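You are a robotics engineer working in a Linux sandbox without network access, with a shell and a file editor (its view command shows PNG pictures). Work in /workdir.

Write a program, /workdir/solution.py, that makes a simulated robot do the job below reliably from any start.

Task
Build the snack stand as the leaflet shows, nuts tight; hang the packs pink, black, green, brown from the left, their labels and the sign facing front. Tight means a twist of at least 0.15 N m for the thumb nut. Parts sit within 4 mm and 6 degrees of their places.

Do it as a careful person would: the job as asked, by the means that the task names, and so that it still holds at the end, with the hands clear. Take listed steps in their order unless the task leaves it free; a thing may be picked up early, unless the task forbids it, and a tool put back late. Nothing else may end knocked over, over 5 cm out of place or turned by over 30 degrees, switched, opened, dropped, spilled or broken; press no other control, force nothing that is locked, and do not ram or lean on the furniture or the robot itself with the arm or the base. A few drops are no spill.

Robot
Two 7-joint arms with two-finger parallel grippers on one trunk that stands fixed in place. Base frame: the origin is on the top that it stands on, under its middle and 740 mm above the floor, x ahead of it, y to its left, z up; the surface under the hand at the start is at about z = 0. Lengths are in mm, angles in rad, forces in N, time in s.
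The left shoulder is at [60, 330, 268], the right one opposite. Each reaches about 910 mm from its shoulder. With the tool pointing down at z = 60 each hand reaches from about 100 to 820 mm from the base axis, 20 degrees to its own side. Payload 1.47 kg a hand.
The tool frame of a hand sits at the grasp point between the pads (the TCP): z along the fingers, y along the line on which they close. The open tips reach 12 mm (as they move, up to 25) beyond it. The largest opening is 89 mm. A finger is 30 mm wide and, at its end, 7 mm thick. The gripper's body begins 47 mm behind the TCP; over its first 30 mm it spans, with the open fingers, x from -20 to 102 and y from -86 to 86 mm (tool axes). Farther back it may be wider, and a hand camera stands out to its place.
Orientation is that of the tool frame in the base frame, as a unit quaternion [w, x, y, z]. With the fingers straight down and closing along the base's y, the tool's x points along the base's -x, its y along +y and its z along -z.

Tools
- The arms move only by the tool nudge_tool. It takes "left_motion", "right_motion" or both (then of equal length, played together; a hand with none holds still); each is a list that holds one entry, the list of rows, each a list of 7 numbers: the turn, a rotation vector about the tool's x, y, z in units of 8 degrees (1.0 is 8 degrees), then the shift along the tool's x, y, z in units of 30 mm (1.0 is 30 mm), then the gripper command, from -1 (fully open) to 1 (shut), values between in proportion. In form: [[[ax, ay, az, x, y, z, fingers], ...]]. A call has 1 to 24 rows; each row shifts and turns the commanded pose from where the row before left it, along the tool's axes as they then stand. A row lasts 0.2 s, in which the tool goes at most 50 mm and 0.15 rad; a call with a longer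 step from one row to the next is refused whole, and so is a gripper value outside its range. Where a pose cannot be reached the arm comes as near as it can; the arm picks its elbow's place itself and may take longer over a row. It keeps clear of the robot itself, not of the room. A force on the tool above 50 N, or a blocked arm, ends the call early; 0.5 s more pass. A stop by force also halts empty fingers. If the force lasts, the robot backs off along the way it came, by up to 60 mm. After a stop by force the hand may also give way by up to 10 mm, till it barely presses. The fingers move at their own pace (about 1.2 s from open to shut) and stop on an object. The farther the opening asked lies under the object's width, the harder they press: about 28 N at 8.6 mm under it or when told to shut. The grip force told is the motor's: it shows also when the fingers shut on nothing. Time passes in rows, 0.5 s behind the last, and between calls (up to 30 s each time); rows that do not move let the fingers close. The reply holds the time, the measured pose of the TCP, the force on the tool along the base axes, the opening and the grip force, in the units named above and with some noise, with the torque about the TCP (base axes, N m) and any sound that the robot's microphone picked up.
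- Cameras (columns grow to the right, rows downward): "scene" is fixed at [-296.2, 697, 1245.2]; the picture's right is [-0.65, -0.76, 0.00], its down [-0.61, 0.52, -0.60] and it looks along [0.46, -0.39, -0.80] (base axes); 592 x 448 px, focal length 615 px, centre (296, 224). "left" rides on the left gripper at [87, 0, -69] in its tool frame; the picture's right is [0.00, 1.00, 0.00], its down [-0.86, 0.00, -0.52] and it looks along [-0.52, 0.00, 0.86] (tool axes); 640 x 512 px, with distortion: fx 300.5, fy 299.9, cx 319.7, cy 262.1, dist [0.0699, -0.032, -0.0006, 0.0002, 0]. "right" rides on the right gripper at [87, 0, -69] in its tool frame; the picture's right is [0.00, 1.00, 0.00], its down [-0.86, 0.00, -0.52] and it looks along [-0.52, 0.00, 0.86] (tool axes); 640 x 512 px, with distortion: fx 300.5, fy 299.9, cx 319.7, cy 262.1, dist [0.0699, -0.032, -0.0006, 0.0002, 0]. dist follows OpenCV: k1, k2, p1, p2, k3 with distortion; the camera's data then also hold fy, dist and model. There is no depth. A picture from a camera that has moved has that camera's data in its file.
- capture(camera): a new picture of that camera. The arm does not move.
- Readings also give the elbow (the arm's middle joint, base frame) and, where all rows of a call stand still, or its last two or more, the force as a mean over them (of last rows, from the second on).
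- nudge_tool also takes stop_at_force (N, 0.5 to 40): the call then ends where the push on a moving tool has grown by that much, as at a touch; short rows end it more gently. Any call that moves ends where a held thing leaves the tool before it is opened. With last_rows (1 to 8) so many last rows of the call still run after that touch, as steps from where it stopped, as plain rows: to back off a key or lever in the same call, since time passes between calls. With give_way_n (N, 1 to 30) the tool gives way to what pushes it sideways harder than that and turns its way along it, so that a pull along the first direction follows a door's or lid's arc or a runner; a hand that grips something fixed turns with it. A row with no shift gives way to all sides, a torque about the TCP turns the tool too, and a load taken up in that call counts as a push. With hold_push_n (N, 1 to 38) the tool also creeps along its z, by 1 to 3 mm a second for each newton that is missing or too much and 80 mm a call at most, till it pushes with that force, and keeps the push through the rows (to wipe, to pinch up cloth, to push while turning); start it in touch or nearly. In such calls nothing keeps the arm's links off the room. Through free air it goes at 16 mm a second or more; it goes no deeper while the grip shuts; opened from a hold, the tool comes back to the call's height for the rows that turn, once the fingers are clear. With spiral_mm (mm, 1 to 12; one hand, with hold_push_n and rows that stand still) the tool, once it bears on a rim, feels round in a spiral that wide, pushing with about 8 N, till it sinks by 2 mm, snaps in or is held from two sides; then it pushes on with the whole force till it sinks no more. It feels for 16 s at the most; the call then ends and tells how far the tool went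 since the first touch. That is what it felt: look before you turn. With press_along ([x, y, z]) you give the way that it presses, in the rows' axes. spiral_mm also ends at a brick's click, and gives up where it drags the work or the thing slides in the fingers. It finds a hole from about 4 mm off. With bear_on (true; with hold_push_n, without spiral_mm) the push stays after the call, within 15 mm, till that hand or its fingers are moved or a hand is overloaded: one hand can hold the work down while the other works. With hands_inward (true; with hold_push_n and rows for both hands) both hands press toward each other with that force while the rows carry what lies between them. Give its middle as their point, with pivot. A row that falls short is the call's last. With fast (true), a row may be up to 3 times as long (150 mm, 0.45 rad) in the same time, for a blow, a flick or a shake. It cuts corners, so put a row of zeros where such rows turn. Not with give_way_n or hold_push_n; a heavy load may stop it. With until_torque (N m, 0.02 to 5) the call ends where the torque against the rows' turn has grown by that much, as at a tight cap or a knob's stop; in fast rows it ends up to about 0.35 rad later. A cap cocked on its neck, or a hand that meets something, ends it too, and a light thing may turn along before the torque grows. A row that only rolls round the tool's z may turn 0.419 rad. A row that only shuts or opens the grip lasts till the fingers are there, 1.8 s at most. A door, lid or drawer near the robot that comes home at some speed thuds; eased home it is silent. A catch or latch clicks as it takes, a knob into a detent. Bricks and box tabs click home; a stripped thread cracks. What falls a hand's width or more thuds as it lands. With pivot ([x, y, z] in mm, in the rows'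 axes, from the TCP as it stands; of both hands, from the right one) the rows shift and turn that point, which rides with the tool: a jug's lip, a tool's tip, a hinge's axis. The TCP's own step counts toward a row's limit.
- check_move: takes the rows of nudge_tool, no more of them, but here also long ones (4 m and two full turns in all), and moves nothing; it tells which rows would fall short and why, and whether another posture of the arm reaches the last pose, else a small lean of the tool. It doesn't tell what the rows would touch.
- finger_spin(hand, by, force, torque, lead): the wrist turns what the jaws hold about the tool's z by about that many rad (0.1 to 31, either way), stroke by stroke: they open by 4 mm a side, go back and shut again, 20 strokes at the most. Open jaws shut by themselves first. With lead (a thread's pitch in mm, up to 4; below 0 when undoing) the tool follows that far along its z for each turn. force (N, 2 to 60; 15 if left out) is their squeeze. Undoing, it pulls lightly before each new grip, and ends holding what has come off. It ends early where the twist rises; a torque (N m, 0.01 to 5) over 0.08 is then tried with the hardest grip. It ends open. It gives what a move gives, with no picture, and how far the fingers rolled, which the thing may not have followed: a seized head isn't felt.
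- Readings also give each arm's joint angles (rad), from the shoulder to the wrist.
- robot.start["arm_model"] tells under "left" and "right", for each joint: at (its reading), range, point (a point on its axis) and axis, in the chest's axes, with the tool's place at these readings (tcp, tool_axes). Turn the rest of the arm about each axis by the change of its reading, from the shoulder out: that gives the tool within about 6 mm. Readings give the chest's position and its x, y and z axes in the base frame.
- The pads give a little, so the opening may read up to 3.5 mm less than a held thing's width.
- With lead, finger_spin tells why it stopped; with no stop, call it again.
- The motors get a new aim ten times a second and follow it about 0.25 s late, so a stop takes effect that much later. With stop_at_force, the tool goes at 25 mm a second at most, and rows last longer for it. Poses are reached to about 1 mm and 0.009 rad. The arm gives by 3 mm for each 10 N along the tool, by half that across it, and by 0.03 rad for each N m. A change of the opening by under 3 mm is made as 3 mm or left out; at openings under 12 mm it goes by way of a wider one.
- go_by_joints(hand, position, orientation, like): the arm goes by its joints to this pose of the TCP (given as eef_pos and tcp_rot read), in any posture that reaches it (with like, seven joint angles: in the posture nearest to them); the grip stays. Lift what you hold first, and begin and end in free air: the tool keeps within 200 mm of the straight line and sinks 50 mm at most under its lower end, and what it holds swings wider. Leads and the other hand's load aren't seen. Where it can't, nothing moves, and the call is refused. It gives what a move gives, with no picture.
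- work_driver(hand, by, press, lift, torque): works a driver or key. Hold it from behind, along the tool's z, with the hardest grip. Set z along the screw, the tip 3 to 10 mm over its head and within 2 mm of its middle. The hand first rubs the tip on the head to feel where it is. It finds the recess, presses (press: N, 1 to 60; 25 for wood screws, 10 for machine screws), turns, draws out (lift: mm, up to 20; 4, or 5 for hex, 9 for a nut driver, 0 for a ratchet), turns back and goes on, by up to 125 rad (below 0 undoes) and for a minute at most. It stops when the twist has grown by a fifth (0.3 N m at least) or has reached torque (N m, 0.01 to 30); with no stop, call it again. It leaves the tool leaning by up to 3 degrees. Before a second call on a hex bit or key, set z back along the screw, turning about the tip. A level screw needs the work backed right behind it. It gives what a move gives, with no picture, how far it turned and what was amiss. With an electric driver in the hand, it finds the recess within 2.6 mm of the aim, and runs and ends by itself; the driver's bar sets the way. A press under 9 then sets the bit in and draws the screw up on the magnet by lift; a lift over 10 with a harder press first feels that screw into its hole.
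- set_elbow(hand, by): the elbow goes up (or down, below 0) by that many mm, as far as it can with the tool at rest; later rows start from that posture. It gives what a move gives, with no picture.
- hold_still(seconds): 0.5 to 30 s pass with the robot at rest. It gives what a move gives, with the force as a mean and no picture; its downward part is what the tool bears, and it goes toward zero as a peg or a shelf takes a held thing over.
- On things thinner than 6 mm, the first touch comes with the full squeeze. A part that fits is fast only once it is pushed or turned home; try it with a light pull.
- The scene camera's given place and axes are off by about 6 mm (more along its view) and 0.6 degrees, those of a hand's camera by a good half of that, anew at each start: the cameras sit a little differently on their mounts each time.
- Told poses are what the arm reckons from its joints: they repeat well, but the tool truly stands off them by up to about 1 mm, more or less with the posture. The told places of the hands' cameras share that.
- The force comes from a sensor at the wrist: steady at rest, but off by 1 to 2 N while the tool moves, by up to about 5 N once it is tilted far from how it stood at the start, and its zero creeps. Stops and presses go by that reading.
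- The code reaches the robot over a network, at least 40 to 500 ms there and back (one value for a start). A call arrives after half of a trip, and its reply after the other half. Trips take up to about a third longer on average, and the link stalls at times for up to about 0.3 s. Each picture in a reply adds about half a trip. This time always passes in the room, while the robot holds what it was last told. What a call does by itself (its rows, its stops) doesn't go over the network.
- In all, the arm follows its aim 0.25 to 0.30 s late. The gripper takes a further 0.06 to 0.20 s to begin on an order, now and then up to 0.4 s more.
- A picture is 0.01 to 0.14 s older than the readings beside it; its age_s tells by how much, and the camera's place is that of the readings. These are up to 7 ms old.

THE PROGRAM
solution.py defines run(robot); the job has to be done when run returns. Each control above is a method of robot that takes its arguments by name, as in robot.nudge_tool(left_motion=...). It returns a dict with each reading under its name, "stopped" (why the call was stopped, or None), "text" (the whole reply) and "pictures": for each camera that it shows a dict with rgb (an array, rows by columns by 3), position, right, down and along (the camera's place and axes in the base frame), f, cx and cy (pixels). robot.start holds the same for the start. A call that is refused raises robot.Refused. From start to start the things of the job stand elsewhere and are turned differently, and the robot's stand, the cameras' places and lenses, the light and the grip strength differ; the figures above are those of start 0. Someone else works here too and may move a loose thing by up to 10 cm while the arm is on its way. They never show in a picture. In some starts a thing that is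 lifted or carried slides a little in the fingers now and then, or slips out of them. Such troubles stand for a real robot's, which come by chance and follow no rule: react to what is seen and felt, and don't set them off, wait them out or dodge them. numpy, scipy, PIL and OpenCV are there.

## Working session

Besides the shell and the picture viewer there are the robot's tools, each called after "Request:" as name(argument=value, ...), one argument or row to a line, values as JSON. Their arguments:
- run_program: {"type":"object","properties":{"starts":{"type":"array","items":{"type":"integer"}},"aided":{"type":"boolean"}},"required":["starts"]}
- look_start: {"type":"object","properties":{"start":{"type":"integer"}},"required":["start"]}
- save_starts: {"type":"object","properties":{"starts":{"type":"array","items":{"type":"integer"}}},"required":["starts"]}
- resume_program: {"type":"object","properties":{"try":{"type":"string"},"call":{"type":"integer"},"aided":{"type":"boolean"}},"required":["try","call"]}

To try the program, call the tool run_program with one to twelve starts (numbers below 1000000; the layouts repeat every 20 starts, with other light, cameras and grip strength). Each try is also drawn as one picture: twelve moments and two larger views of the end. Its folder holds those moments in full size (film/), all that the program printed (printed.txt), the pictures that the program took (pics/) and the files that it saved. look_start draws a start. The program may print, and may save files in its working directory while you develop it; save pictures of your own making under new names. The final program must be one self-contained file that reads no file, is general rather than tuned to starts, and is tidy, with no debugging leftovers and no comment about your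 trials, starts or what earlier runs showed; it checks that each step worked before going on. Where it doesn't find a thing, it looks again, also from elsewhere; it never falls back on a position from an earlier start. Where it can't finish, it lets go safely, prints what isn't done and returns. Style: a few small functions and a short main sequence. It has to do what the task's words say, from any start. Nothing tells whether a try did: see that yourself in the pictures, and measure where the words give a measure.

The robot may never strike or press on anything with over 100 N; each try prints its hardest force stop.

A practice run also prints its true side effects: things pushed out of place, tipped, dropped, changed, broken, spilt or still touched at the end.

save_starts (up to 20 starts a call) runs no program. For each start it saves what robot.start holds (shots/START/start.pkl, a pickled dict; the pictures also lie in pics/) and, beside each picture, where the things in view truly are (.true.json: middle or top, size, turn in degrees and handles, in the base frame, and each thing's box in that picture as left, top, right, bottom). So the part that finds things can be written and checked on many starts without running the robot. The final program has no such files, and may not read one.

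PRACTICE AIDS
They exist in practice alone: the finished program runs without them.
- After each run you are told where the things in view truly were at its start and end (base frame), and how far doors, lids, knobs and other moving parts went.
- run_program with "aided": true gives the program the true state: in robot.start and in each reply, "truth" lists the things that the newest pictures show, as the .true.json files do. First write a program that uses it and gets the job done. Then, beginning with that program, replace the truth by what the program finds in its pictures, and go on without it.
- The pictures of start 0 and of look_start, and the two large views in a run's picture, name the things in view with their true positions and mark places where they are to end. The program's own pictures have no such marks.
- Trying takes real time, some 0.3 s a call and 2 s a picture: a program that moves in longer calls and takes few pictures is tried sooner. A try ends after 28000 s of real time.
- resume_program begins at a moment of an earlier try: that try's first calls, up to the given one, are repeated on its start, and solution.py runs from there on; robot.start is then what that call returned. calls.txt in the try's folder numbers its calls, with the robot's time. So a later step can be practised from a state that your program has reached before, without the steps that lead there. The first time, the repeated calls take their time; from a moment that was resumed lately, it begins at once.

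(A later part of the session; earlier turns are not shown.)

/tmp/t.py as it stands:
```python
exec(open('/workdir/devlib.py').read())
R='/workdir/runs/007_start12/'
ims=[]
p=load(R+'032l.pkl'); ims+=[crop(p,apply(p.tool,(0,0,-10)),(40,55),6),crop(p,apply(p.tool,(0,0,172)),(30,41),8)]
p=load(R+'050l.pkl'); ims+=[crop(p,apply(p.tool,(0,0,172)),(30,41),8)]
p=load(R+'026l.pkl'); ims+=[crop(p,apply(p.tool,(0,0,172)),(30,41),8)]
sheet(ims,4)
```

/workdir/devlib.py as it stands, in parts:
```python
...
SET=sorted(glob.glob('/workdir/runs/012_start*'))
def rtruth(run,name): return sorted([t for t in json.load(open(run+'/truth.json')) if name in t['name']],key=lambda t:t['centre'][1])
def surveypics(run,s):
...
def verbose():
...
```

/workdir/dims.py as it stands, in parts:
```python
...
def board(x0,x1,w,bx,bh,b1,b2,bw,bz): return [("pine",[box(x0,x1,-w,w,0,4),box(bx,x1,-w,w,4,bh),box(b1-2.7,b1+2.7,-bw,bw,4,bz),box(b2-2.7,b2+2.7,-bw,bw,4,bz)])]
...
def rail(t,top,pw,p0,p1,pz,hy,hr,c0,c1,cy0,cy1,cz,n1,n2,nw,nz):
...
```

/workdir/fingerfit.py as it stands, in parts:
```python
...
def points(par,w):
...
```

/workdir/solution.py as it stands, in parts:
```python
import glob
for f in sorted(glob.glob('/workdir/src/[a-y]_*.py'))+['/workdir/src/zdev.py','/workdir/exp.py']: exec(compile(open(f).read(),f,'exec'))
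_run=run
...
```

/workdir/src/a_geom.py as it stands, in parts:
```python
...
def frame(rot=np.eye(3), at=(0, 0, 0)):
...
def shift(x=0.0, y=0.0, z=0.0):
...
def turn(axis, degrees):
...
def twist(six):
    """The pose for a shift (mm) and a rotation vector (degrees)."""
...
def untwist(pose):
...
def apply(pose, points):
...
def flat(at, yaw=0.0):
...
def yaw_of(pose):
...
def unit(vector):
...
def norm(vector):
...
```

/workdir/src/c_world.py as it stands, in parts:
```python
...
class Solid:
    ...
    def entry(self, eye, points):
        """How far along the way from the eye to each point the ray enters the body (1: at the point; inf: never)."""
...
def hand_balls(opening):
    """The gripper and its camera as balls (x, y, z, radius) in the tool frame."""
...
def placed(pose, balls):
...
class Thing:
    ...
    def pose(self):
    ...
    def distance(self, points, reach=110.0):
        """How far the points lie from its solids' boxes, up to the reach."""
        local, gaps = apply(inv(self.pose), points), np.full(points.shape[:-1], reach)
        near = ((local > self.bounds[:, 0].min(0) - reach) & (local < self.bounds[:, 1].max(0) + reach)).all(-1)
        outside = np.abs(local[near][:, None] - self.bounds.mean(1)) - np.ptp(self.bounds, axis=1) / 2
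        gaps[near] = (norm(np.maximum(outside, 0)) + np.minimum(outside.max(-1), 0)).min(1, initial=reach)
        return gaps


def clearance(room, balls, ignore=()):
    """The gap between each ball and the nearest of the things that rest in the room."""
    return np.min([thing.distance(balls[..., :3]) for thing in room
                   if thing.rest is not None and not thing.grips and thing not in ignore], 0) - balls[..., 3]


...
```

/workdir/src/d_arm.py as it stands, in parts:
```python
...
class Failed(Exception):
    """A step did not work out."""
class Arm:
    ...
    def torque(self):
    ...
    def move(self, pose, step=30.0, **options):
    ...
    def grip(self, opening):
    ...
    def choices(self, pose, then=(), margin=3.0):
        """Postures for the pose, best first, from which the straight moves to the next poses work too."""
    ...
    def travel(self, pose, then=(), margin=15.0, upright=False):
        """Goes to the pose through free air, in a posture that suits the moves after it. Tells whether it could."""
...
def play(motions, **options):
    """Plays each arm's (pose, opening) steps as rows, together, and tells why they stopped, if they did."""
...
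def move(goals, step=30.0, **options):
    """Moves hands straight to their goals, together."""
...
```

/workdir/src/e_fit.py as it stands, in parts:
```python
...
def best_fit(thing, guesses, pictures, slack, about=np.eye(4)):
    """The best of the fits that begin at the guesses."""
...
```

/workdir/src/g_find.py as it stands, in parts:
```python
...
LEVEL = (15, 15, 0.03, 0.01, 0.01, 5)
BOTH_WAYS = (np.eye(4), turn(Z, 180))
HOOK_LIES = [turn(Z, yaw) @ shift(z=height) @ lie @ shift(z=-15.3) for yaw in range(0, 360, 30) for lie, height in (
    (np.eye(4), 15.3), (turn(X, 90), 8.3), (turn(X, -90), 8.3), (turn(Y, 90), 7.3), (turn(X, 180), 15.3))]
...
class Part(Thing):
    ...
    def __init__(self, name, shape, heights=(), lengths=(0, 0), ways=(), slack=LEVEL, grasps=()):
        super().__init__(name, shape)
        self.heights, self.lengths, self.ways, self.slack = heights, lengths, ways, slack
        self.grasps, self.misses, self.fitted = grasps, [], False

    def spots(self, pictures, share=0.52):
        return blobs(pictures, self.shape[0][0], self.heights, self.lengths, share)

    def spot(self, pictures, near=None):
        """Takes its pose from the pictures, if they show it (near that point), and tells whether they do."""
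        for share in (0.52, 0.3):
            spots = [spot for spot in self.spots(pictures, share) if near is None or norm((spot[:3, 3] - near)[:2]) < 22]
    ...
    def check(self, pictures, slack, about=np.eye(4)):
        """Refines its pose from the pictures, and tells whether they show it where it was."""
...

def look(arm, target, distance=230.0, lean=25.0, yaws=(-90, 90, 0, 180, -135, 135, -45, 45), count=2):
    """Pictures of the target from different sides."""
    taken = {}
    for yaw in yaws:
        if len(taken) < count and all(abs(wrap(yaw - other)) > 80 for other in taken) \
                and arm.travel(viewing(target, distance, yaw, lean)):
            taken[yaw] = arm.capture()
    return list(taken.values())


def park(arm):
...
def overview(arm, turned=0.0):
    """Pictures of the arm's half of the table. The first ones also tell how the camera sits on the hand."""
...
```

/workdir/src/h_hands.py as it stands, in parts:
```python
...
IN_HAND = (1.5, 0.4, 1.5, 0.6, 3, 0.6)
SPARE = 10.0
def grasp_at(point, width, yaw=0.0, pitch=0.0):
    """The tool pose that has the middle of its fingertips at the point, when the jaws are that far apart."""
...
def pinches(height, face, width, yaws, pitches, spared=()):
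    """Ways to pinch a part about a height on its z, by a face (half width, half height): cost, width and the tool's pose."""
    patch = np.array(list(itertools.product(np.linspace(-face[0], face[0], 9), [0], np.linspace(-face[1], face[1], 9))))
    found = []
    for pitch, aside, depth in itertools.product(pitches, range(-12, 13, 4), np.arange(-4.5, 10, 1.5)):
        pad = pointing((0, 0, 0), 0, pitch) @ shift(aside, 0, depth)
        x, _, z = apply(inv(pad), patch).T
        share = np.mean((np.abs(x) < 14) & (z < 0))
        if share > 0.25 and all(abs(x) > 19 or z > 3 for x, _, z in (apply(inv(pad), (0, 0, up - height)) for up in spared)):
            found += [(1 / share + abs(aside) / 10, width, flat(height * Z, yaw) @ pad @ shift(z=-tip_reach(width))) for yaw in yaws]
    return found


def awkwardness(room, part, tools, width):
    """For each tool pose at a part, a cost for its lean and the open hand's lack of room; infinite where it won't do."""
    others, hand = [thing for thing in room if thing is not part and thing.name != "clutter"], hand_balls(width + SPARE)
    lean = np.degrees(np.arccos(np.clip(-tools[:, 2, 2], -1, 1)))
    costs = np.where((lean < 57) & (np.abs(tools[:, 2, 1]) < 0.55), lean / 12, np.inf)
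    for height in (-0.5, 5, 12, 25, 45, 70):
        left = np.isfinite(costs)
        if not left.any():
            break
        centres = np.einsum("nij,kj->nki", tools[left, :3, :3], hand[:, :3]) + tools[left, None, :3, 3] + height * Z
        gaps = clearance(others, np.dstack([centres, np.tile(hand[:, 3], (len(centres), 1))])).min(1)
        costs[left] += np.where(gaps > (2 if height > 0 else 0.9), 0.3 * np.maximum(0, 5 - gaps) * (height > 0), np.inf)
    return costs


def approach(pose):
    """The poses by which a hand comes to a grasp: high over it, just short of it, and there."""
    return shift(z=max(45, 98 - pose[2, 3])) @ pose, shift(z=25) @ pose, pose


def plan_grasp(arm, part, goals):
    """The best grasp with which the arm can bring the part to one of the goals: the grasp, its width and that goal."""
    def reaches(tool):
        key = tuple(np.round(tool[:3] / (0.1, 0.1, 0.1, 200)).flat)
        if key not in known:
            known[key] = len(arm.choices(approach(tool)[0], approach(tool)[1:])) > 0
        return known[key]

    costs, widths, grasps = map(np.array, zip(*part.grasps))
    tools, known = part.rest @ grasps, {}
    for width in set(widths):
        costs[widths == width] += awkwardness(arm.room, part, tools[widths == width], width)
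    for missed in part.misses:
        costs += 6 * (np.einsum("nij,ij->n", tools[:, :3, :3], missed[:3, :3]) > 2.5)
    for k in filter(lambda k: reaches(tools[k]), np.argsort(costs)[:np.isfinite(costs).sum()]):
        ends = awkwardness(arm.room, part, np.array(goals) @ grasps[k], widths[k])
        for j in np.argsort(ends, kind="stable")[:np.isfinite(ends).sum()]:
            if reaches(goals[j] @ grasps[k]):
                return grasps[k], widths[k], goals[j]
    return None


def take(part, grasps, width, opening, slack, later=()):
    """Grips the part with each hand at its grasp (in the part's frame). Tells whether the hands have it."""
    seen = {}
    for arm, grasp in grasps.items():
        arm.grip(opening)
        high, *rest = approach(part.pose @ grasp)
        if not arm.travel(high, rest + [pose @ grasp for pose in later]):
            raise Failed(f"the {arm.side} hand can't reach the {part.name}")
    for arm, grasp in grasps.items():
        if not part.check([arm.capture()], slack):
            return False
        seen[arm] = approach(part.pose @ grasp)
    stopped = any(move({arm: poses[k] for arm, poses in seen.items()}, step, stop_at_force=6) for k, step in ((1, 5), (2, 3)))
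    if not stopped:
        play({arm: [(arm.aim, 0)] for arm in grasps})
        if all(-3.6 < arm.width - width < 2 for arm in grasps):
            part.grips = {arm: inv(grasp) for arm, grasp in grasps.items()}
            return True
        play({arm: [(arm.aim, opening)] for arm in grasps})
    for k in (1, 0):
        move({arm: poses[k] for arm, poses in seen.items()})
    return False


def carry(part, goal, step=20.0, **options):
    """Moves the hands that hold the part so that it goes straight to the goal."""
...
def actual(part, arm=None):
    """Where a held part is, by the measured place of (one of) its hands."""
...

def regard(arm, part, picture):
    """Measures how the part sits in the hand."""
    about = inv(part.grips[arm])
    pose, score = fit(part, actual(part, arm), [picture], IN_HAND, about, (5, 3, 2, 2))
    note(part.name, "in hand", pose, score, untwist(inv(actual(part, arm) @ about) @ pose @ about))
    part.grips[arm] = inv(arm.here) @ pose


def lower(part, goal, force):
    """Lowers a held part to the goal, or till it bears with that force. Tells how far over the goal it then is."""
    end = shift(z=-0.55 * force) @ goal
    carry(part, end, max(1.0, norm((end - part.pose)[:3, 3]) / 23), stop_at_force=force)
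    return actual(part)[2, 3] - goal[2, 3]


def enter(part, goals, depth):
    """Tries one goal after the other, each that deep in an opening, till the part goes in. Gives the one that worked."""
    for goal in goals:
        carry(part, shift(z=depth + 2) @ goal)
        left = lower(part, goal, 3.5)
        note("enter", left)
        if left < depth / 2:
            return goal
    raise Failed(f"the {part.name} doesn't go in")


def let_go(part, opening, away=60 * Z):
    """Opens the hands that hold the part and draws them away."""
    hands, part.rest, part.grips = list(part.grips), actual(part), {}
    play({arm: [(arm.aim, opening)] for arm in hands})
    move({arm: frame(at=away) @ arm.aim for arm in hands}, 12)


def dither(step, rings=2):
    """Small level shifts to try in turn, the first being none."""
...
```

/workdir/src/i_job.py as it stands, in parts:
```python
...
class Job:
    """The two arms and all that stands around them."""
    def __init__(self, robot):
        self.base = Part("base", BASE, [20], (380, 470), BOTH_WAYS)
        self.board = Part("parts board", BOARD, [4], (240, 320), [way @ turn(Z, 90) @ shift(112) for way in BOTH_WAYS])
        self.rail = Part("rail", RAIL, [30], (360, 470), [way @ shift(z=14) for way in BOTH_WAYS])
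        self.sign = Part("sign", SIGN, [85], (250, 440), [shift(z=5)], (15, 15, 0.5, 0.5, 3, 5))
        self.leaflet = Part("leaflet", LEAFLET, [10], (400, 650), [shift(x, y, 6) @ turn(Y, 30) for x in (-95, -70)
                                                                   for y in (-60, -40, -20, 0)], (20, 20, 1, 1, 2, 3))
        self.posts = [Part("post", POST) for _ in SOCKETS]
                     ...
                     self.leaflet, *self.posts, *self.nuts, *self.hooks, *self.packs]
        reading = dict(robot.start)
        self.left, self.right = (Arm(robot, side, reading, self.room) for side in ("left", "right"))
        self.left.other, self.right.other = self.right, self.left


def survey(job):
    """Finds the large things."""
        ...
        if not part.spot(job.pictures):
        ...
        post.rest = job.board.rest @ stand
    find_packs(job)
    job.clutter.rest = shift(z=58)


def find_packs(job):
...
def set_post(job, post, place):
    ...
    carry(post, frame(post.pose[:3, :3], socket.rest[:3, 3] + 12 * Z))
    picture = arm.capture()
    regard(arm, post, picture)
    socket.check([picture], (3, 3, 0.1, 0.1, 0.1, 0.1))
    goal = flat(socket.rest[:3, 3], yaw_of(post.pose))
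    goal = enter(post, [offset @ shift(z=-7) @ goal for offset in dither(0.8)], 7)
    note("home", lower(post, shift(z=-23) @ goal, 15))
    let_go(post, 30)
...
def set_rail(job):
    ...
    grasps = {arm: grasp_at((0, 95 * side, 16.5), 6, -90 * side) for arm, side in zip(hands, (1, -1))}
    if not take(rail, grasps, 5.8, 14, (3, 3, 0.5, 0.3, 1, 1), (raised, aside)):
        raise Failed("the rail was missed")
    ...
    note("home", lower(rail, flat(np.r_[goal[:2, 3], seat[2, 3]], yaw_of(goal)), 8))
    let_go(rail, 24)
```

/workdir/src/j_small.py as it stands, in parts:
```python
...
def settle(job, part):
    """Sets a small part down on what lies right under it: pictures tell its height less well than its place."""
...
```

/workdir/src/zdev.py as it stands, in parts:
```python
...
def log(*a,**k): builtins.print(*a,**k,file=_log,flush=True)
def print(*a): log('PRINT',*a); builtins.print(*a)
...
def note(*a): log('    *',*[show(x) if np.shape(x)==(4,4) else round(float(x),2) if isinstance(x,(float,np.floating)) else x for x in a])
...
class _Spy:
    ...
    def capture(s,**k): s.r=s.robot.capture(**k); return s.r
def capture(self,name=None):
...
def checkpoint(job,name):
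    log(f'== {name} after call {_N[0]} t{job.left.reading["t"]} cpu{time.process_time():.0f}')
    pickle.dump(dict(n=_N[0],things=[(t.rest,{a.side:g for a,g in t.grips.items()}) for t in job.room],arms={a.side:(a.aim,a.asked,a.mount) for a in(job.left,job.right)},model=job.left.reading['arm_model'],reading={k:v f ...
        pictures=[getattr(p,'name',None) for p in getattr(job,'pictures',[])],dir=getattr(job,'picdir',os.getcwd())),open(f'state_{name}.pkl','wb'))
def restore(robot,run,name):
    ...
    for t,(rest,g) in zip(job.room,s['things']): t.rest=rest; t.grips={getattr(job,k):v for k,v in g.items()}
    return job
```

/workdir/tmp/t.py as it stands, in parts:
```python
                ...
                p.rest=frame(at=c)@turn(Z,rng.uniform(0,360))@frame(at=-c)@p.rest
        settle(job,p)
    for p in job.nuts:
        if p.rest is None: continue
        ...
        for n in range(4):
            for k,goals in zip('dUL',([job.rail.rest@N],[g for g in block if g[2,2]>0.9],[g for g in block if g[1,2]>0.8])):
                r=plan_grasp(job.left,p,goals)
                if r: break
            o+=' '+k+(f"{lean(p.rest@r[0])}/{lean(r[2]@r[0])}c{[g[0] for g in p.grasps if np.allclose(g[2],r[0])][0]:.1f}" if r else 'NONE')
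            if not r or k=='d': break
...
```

```bash
cd /workdir && python - <<'E'
p='/workdir/src/c_world.py'
s=open(p).read()
a=s.index('        local, gaps = apply(inv(self.pose), points)'); b=s.index('def clearance')
s=s[:a]+'''        local = (self.pose[:3, :3].T @ (points.reshape(-1, 3) - self.pose[:3, 3]).T).astype(np.float32)
        low, high = self.bounds.astype(np.float32).transpose(1, 2, 0)[..., None]
        near = ((local > low.min(1) - reach) & (local < high.max(1) + reach)).all(0)
        local, gaps = np.compress(near, local, 1)[:, None], np.full(len(near), reach)
        outside = np.maximum(low - local, local - high)
        gaps[near] = (np.sqrt((np.maximum(outside, 0) ** 2).sum(0)) + np.minimum(outside.max(0), 0)).min(0)
        return gaps.reshape(points.shape[:-1])


'''+s[b:]
open(p,'w').write(s)
p='/workdir/src/h_hands.py'
s=open(p).read()
a=s.index('def awkwardness'); b=s.index('def approach')
s=s[:a]+'''def leaning(tools):
    """For each tool pose, a cost for its lean; infinite where that is too much."""
    lean = np.degrees(np.arccos(np.clip(-tools[:, 2, 2], -1, 1)))
    return np.where((lean < 57) & (np.abs(tools[:, 2, 1]) < 0.55), lean / 12, np.inf)


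def crowding(room, part, tools, widths):
    """For each tool pose at a part, a cost for its lean and the open hand's lack of room; infinite where it won't do."""
    others, costs = [thing for thing in room if thing is not part and thing.name != "clutter"], leaning(tools)
    hands = {width: hand_balls(width + SPARE) for width in set(widths)}
    balls = np.array([placed(tool, hands[width]) for tool, width in zip(tools, widths)])
    for height in (-0.5, 5, 12, 25, 45, 70):
        left = np.isfinite(costs)
        if left.any():
            gaps = clearance(others, balls[left] + (0, 0, height, 0)).min(1)
            costs[left] += np.where(gaps > 0.9, 0.1 * np.maximum(0, 5 - gaps) ** 2 * (height > 0), np.inf)
    return costs


'''+s[b:]
a=s.index('def plan_grasp'); b=s.index('def take(')
s=s[:a]+'''def plan_grasp(arm, part, goals, skew=0.0):
    """A good grasp with which the arm can bring the part to one of the goals: the grasp, its width and that goal.

    With skew the hand comes turned by so many degrees, and the jaws set the part square."""
    def reaches(tool):
        key = tuple(np.round(tool[:3] / (0.1, 0.1, 0.1, 200)).flat)
        if key not in known:
            known[key] = len(arm.choices(approach(tool)[0], approach(tool)[1:])) > 0
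        return known[key]

    costs, widths, grasps = map(np.array, zip(*part.grasps))
    tools, known = part.rest @ grasps @ turn(Z, skew), {}
    costs += sum(6 * (np.einsum("nij,ij->n", tools[:, :3, :3], missed[:3, :3]) > 2.5) for missed in part.misses)
    order = np.argsort(costs + leaning(tools))[:np.isfinite(leaning(tools)).sum()]
    for batch in (order[first:first + 300] for first in range(0, len(order), 300)):
        totals = costs[batch] + crowding(arm.room, part, tools[batch], widths[batch])
        for k in filter(lambda k: reaches(tools[k]), batch[np.argsort(totals)[:np.isfinite(totals).sum()]]):
            ends = crowding(arm.room, part, np.array(goals) @ grasps[k], [widths[k]] * len(goals))
            for j in np.argsort(ends, kind="stable")[:np.isfinite(ends).sum()]:
                if reaches(goals[j] @ grasps[k]):
                    return grasps[k], widths[k], goals[j]
    return None


'''+s[b:]
s=s.replace("range(-12, 13, 4), np.arange(-4.5, 10, 1.5)","range(-12, 13, 3), np.arange(-4.5, 10, 1.5)")
open(p,'w').write(s)
p='/workdir/tmp/t.py'
s=open(p).read()
s=s.replace('''            for k,goals in zip('dUL',([job.rail.rest@N],[g for g in block if g[2,2]>0.9],[g for g in block if g[1,2]>0.8])):
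                r=plan_grasp(job.left,p,goals)
                if r: break
''','''            for skew,(k,goals) in itertools.product((0,7,-7,14,-14),zip('dUL',([job.rail.rest@N],[g for g in block if g[2,2]>0.9],[g for g in block if g[1,2]>0.8]))):
                r=plan_grasp(job.left,p,goals,skew)
                if r: break
            if skew: k=k if k=='d' else k+str(skew)
''').replace("        settle(job,p)\n    for p in job.nuts","        if st==9 and 12<c[2]<14: p.rest=flat(c,-109)@turn(X,90)@shift(22,0,-15.3)\n        settle(job,p)\n    for p in job.nuts")
open(p,'w').write(s)
E
(./py tmp/t.py 0 > tmp/o0 2>&1 & ./py tmp/t.py 1 > tmp/o1 2>&1; wait); sort -n tmp/o0 tmp/o1 | sed 's/,1,0//g;s/,1,-0//g; s/d0\/0c/d/g; s/| z11r* d[0-9/c.]* //g'
```

```text
0 N24 N12 | z7r,-0,-1 L1/0c1.3 U45/45c2.7 d1.0 | z4r d1/0c2.2 | z4 d15/15c2.3 4s
1 N24 N12 | z8r,-0,-1 U46/45c2.7 d1.0 | z0r d1/0c1.0 3s
2 N12 N12 | z0r d15/15c3.0 | z0 U0/0c3.2 d1.0 5s
3 N12 N0 | z9r,0,-0 d45/45c2.9 2s
4 N12 N0 | z3r d23/15c2.0 | z8r,0,0 L4/0c1.8 d45/45c2.6 | z4r d1.0 2s
5 N24 N24 | z12,0,0 d45/45c2.3 | z7,0,-1 L0/0c1.8 U45/45c2.7 d1.0 5s
6 N0 N24 2s
7 N24 N24 | z4 d15/15c2.8 | z0 d1.3 3s
8 N12 N12 | z5 d1.0 | z4 d1.4 4s
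9 N12 N12 | z4r d2/0c1.0 | z12,0,0 L-140/0c4.8 d45/45c2.6 2s
10 N24 N24 3s
11 N24 | z4 d15/15c1.0 | z0 d15/15c1.0 | z7,0,-1 L0/0c1.4 d45/45c3.4 3s
12 N12 N12 2s
13 N24 N24 | z8,0,0 L15/15c4.0 d45/45c2.6 | z5 d1.0 4s
14 N24 N12 | z5 d15/15c1.0 | z0r d1/0c1.7 | z8r,0,-0 d43/45c2.4 3s
15 N12 N12 | z4 d15/15c2.3 | z8,0,0 L0/0c3.3 d45/45c2.6 | z4 d15/15c3.1 2s
16 N12 N0 | z4 d3.0 1s
17 N12 N12 | z2r d1/15c2.8 | z0 d1.4 2s
18 N0 N12 | z4 d15/15c1.0 1s
19 N12 N12 | z4 d2.2 | z5 d3.0 2s
```

```bash
cd /workdir && cat > src/j_small.py <<'E'


# ---------------------------------------------------------------- nuts and hooks

def settle(job, part):
    """Sets a small part down on what lies right under it: pictures tell its height less well than its place."""
    gaps = []
    for ground in (job.walls, job.board, job.base):
        points, (low, high) = apply(inv(ground.rest) @ part.rest, part.balls()[:, None, :3]), ground.bounds.swapaxes(0, 1)
        gaps += list((points - high)[((points > low) & (points < high))[..., :2].all(-1), 2])
    part.rest = shift(z=-min((gap for gap in gaps if abs(gap) < 3.8), default=0)) @ part.rest


def round_up(job, kind, pictures):
    """Gives the loose parts of one kind the likeliest places at which the pictures show such a thing."""
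    loose, model, found, places = [part for part in kind if not part.fitted], kind[0], [], []
    for spot in model.spots(pictures, 0.3):
        pose, score = best_fit(model, [spot @ way for way in model.ways], pictures, model.slack)
        if score > 0.2 and -8 < apply(pose, model.core)[2] < 70:
            found.append((score - 0.25 * sum(norm((spot[:3, 3] - decoy)[:2]) < 15 for decoy in job.decoys), pose))
    for score, pose in sorted(found, key=lambda entry: -entry[0]):
        if all(norm(apply(pose, model.core) - apply(other, model.core)) > 13 for other in places):
            places.append(pose)
            note("round up", apply(pose, model.core).round(), score)
    for part, place in itertools.zip_longest(loose, places[:len(loose)]):
        part.rest = place


def inspect(job, part):
    """Measures a loose small part and its neighbours from close by. Where it isn't to be seen, looks for it anew."""
    for attempt in range(6):
        if part.rest is not None:
            pictures = look(job.left, part.middle, yaws=np.array(AROUND) + 25 * attempt, count=3)
            if part.spot(pictures, part.middle):
                for other in job.nuts + job.hooks:
                    if other is part or other.rest is not None and not other.fitted \
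                            and norm(other.middle - part.middle) < 100 and other.spot(pictures, other.middle):
                        settle(job, other)
                return
            job.decoys.append(part.middle)
        pictures = overview(job.left, 40 * attempt) + (overview(job.right, 40 * attempt) if attempt > 1 else [])
        for kind in (job.nuts, job.hooks):
            round_up(job, kind, pictures)
    raise Failed(f"a {part.name} is not to be found")


def offer(arm, part, goal):
    """Carries a part to just beside its goal, where the camera sees both. Gives the picture."""
    tool = goal @ inv(part.grips[arm])
    beside = frame(at=35 * Z - 25 * unit(tool[:3, 0] * (1, 1, 0))) @ tool
    if not arm.travel(beside, (shift(z=30) @ tool, tool)):
        raise Failed(f"there is no free way for the {part.name}")
    return regard(arm, part)


def fetch(job, part, seats, lies):
    """Takes a small part so that it can go to one of the seats, and gives that seat.

    Where no grasp does, the part is first set on the posts' block, upright if possible, and taken anew."""
    arm, stops = job.left, [job.board.rest @ shift(z=36) @ lie for lie in lies]
    aims = (seats, [stop for stop in stops if stop[2, 2] > 0.9], [stop for stop in stops if stop[1, 2] > 0.8])
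    for _ in range(4):
        inspect(job, part)
        for skew, goals in itertools.product((0, 7, -7, 14, -14), filter(len, aims)):
            if plan := plan_grasp(arm, part, goals, skew):
                break
        else:
            part.misses.append(part.rest)
            raise Failed(f"there is no room to grasp the {part.name}")
        grasp, width, goal = plan
        note("plan", aims.index(goals) if False else [goals is a for a in aims], skew, width, part.rest @ grasp, goal @ grasp)
        if not take(part, {arm: grasp @ turn(Z, skew)}, width, width + SPARE, (2, 2, 0.1, 1, 1, 3)):
            part.misses.append(part.rest @ grasp)
            raise Failed(f"the {part.name} was missed")
        part.grips[arm] = inv(grasp)
        carry(part, shift(z=24) @ part.pose, 4)
        arm.move(shift(z=max(30, 115 - arm.aim[2, 3])) @ arm.aim)
        if goals is seats:
            return goal
        offer(arm, part, goal)
        carry(part, shift(z=8) @ goal)
        lower(part, goal, 2.5)
        let_go(part, width + SPARE)
    raise Failed(f"the {part.name} can't be turned as needed")


def verify(arm, part, seat, slack):
    """Looks whether a part that the hand has just left sits at its seat."""
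    part.rest = seat
    seen = part.check([arm.capture()], slack)
    off = untwist(inv(seat) @ part.rest)
    if not seen or norm(off[:3]) > 3 or norm(off[3:]) > 6:
        raise Failed(f"the {part.name} doesn't sit as it should")


def set_nut(job, nut, post):
    """Sets a nut on a post's stud, down to where the thread begins."""
    arm = job.left
    seat = fetch(job, nut, [post.rest @ shift(z=186) @ turn(Z, yaw) for yaw in range(0, 360, 20)], [np.eye(4)])
    place = inv(post.rest) @ seat
    post.check([offer(arm, nut, seat)], (1.5, 1.5, 0.1, 0.7, 0.7, 0.1), shift(z=15))
    seat = flat((post.rest @ place)[:3, 3], yaw_of(seat))
    enter(nut, [offset @ seat for offset in dither(0.9)], 7, 4)
    let_go(nut, 36)
    verify(arm, nut, seat, (1, 1, 3, 2, 2, 0.1))
    nut.fitted = True


def tighten(job, arm, nut, hole):
    """Runs a nut down in short strokes, for the rail leaves the fingers little room, and tightens it.

    Each stroke presses down, so that the loose post doesn't turn along."""
    def tool(angle, press=0.0):
        return shift(z=-press) @ start @ turn(Z, angle)

    plate = job.rail.rest @ hole @ shift(z=8)
    grasp = grasp_at(np.r_[nut.rest[:2, 3], plate[2, 3] + 5], 26, yaw_of(plate) - 90 * np.sign(hole[1, 3]) + 23)
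    if not take(nut, {arm: inv(nut.rest) @ grasp}, 25.6, 34, (2, 2, 0.3, 0.1, 0.1, 0.1), [turn(Z, -46)]):
        raise Failed("a nut on its stud was missed")
    nut.grips, start, most = {}, arm.aim, 0.0
    stroke = [(tool(0), 0), (tool(0, 4), 0), (tool(23, 4), 0), (tool(46, 4), 0),
              (tool(46), 0), (tool(46), 33), (tool(23), 33), (tool(0), 33)]
    for _ in range(25):
        if play({arm: 3 * stroke}, until_torque=0.12):
            arm.grip(33)
            arm.move(start)
            zero = arm.torque[2]
            play({arm: stroke[:2]})
            for angle in range(4, 46, 4):
                arm.move(tool(angle, 4))
                if (most := max(most, arm.torque[2] - zero)) > 0.28:
                    break
            arm.move(shift(z=4) @ arm.aim)
            arm.grip(33)
            arm.move(start)
            if most > 0.2:
                break
    arm.move(shift(z=60) @ start, 12)
    note("twist", most)
    verify(arm, nut, flat(np.r_[nut.rest[:2, 3], plate[2, 3]]), (1.5, 1.5, 3, 1, 1, 0.1))
    if most <= 0.2:
        raise Failed("a nut doesn't get tight")


def set_hook(job, hook, notch):
    """Sets a hook into a notch of the rail."""
    arm = job.left
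    job.rail.check([offer(arm, hook, fetch(job, hook, [job.rail.rest @ notch], HOOK_LIES))], STANDING)
    seat = job.rail.rest @ notch
    enter(hook, [offset @ seat for offset in dither(2.2)], 5, 24)
    let_go(hook, 24)
    verify(arm, hook, seat, (1.5, 2, 2, 3, 3, 3))
    hook.fitted = True
E
sed -i 's/aims.index(goals) if False else //' src/j_small.py
python - <<'E'
p='/workdir/src/h_hands.py'
s=open(p).read()
a=s.index('def regard'); b=s.index('def lower')
s=s[:a]+'''def regard(arm, part):
    """Measures how the part sits in the hand, also where it has slid. Gives the picture."""
    picture, about, held = arm.capture(), inv(part.grips[arm]), actual(part, arm)
    pose, score = fit(part, held, [picture], IN_HAND, about, (5, 3, 2, 2))
    note(part.name, "in hand", pose, score, untwist(inv(held @ about) @ pose @ about))
    if score < 0.6:
        slid = [held @ about @ twist((x, 0, z, 0, angle, 0)) @ inv(about)
                for x in (-5, 0, 5) for z in (-4, 0, 4, 8) for angle in (-12, 0, 12)]
        other, better = best_fit(part, slid, [picture], 2 * np.array(IN_HAND), about)
        note(part.name, "slid?", other, better, untwist(inv(held @ about) @ other @ about))
        pose = other if better > score + 0.1 else pose
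    part.grips[arm] = inv(arm.here) @ pose
    return picture


'''+s[b:]
a=s.index('def enter'); b=s.index('def let_go')
s=s[:a]+'''def enter(part, goals, depth, over=2.0):
    """Tries one goal after the other, each that deep in an opening, till the part goes in. Gives the one that worked."""
    for goal in goals:
        carry(part, shift(z=depth + over) @ goal)
        left = lower(part, goal, 3.5)
        note("enter", left)
        if left < depth / 2:
            return goal
        carry(part, shift(z=goal[2, 3] + depth + over - part.pose[2, 3]) @ part.pose)
    raise Failed(f"the {part.name} doesn't go in")


'''+s[b:]
s=s.replace("        if not arm.travel(high, rest + [pose @ grasp for pose in later]):","        if not arm.travel(high, rest + [part.pose @ change @ grasp for change in later]):")
s=s.replace("if not part.check([arm.capture()], slack):","if not part.check([arm.capture()], slack, frame(part.rest[:3, :3].T, part.core)):")
open(p,'w').write(s)
p='/workdir/src/g_find.py'
s=open(p).read()
s=s.replace("        self.grasps, self.misses, self.fitted = grasps, [], False\n",'''        self.grasps, self.misses, self.fitted = grasps, [], False
        corners = np.vstack([solid.corners for solid in shape[0][1]])
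        self.core = (corners.min(0) + corners.max(0)) / 2

    @property
    def middle(self):
        return apply(self.pose, self.core)
''')
s=s.replace("yaws=(-90, 90, 0, 180, -135, 135, -45, 45), count=2","yaws=AROUND, count=2").replace("BOTH_WAYS = (","STANDING = (2.5, 1.5, 0.3, 0.05, 0.5, 0.4)\nAROUND = (-90, 90, 0, 180, -135, 135, -45, 45)\nBOTH_WAYS = (")
open(p,'w').write(s)
p='/workdir/src/i_job.py'
s=open(p).read()
s=s.replace("        reading = dict(robot.start)\n","        self.decoys, reading = [], dict(robot.start)\n")
s=s.replace("    find_packs(job)\n    job.clutter","    for kind in (job.nuts, job.hooks):\n        round_up(job, kind, job.pictures)\n    find_packs(job)\n    job.clutter")
s=s.replace('''    picture = arm.capture()
    regard(arm, post, picture)
    socket.check([picture],''','''    socket.check([regard(arm, post)],''')
s=s.replace('''        picture = arm.capture()
        regard(arm, rail, picture)
        post.check([picture],''','''        post.check([regard(arm, rail)],''')
s=s.replace("(3, 3, 0.5, 0.3, 1, 1), (raised, aside))","(3, 3, 0.5, 0.3, 1, 1), [inv(rail.rest) @ pose for pose in (raised, aside)])")
s=s.replace("    let_go(rail, 24)","    let_go(rail, 24)\n    rail.rest = flat(np.r_[(left + right)[:2] / 2, seat[2, 3]], yaw_of(goal))")
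s=s.replace('note("home", lower(post, shift(z=-23) @ goal, 15))','note("home", lower(post, shift(z=-23) @ goal, 8))')
open(p,'w').write(s)
p='/workdir/src/zdev.py'
s=open(p).read()
s=s.replace("model=job.left.reading['arm_model'],","model=job.left.reading['arm_model'],fitted=[getattr(t,'fitted',None) for t in job.room],")
s=s.replace("    return job","    for t,f in zip(job.room,s.get('fitted',())): t.fitted=f\n    return job")
s=s.replace("    log(f'== {name}","    log(f'== {name}",1)
open(p,'w').write(s)
E
grep -n "left = (goal" src/i_job.py
cat > exp.py <<'E'
def tr(job,*names):
    T=job.left.reading.get('truth') or []
    log('TRUE',[(t['name'][:5],t['centre'],t['yaw'],t.get('tilt')) for t in T if any(n in t['name'] for n in names)])
def run(robot):
    job=Job(robot)
    survey(job); checkpoint(job,'survey')
    for post,place in zip(job.posts,SOCKETS): set_post(job,post,place)
    checkpoint(job,'posts')
    set_rail(job); checkpoint(job,'rail')
    park(job.right)
    for nut,post in zip(job.nuts,job.posts): set_nut(job,nut,post)
    checkpoint(job,'nuts')
    tighten(job,job.left,job.nuts[0],HOLES[0]); park(job.left)
    tighten(job,job.right,job.nuts[1],HOLES[1]); park(job.right)
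    checkpoint(job,'tight')
    for k,(hook,notch) in enumerate(zip(job.hooks,NOTCHES)): set_hook(job,hook,notch); checkpoint(job,f'hook{k}')
E
./py -c "import devlib"
```

```text
109:    left = (goal @ HOLES[0])[:3, 3] - 9 * Z
```

```bash
cd /workdir && python - <<'E'
p='/workdir/src/h_hands.py'
s=open(p).read()
s=s.replace('''        carry(part, shift(z=depth + over) @ goal)
        left''','''        if part.pose[2, 3] > goal[2, 3] + depth + over + 8:
            carry(part, shift(z=part.pose[2, 3] - goal[2, 3]) @ goal)
        carry(part, shift(z=depth + over) @ goal)
        left''')
open(p,'w').write(s)
E
cat > tmp/t2.py <<'E'
from devlib import *
from devlib import _R
verbose()
import devlib
for run in SET[:4]:
    t=time.time(); job=Job(_R); ps=surveypics(run,'l')+surveypics(run,'r')
    print(run,[t['centre'] for t in rtruth(run,'nut')],[t['centre'] for t in rtruth(run,'hook')])
    for kind in (job.nuts,job.hooks): round_up(job,kind,ps)
    print(time.time()-t)
E
./py tmp/t2.py | sed 's/\.0//g; s/  */ /g' | tr -d '\n' | sed 's/runs/\nruns/g; s/\* round up//g'
```

```text
/workdir/
runs/012_start100 [[230, 251, 6], [157, 397, 6]] [[340, 254, 30], [379, 285, 20], [324, 371, 20], [255, 378, 27]]  [157. 396. 9.] 0.87  [230. 251. 7.] 0.86  [513. 312. 8.] 0.39  [535. 516. 9.] 0.36  [200. 463. 9.] 0.35  [254. 515. 9.] 0.33  [225. 418. 9.] 0.28  [ 94. 273. 7.] 0.21  [274. 380. 22.] 0.77  [378. 308. 21.] 0.7  [331. 352. 19.] 0.69  [340. 255. 7.] 0.58  [519. 303. 35.] 0.43  [524. 272. 10.] 0.41  [524. 345. 29.] 0.412.31194281578064/workdir/
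runs/012_start101 [[196, 244, 10], [192, 308, 10]] [[394, 174, 16], [260, 248, 27], [256, 312, 27], [366, 368, 30]]  [195. 245. 9.] 0.82  [190. 309. 8.] 0.79  [199. 415. 9.] 0.41  [265. 543. 8.] 0.4  [539. 436. 7.] 0.37  [ 356. -222. 13.] 0.36  [243. 608. 8.] 0.35  [ 183. -380. 9.] 0.35  [ 245. -374. 11.] 0.32  [248. 116. 4.] 0.3  [227. 373. 9.] 0.3  [636. 393. 6.] 0.3  [ 349. -199. 9.] 0.29  [ 375. -218. 7.] 0.27  [ 342. -462. 9.] 0.23  [531. 155. 11.] 0.2  [276. 314. 24.] 0.68  [280. 250. 28.] 0.68  [390. 195. 18.] 0.61  [366. 369. 6.] 0.558.172721147537231/workdir/
runs/012_start102 [[235, 143, 10], [294, 180, 10]] [[502, 127, 16], [375, 142, 26], [300, 143, 26], [415, 250, 16]]  [234. 144. 10.] 0.77  [293. 181. 10.] 0.76  [317. 456. 8.] 0.4  [319. 436. 8.] 0.38  [577. 158. 7.] 0.38  [296. 504. 8.] 0.34  [251. 401. 9.] 0.31  [250. 516. 8.] 0.3  [269. 357. 6.] 0.3  [584. 354. 14.] 0.28  [288. 49. 6.] 0.28  [438. 252. 22.] 0.64  [320. 143. 26.] 0.64  [397. 143. 28.] 0.57  [492. 105. 17.] 0.467.930118083953857/workdir/
runs/012_start103 [[247, 238, 10], [240, 301, 10]] [[311, 246, 27], [386, 255, 26], [378, 318, 26], [202, 369, 9]]  [239. 301. 10.] 0.83  [247. 238. 12.] 0.78  [264. 615. 7.] 0.54  [318. 540. 8.] 0.49  [566. 211. 10.] 0.39  [278. 372. 7.] 0.37  [232. 376. 5.] 0.36  [576. 414. 16.] 0.36  [ 411. -202. 8.] 0.34  [581. 102. 3.] 0.31  [ 446. -207. 6.] 0.31  [ 669. -632. 8.] 0.27  [333. 248. 27.] 0.77  [223. 372. 9.] 0.72  [409. 257. 30.] 0.71  [401. 322. 31.] 0.7  [581. 255. 14.] 0.4  [592. 214. 8.] 0.39  [ 342. -474. 0.] 0.3112.323473691940308
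```

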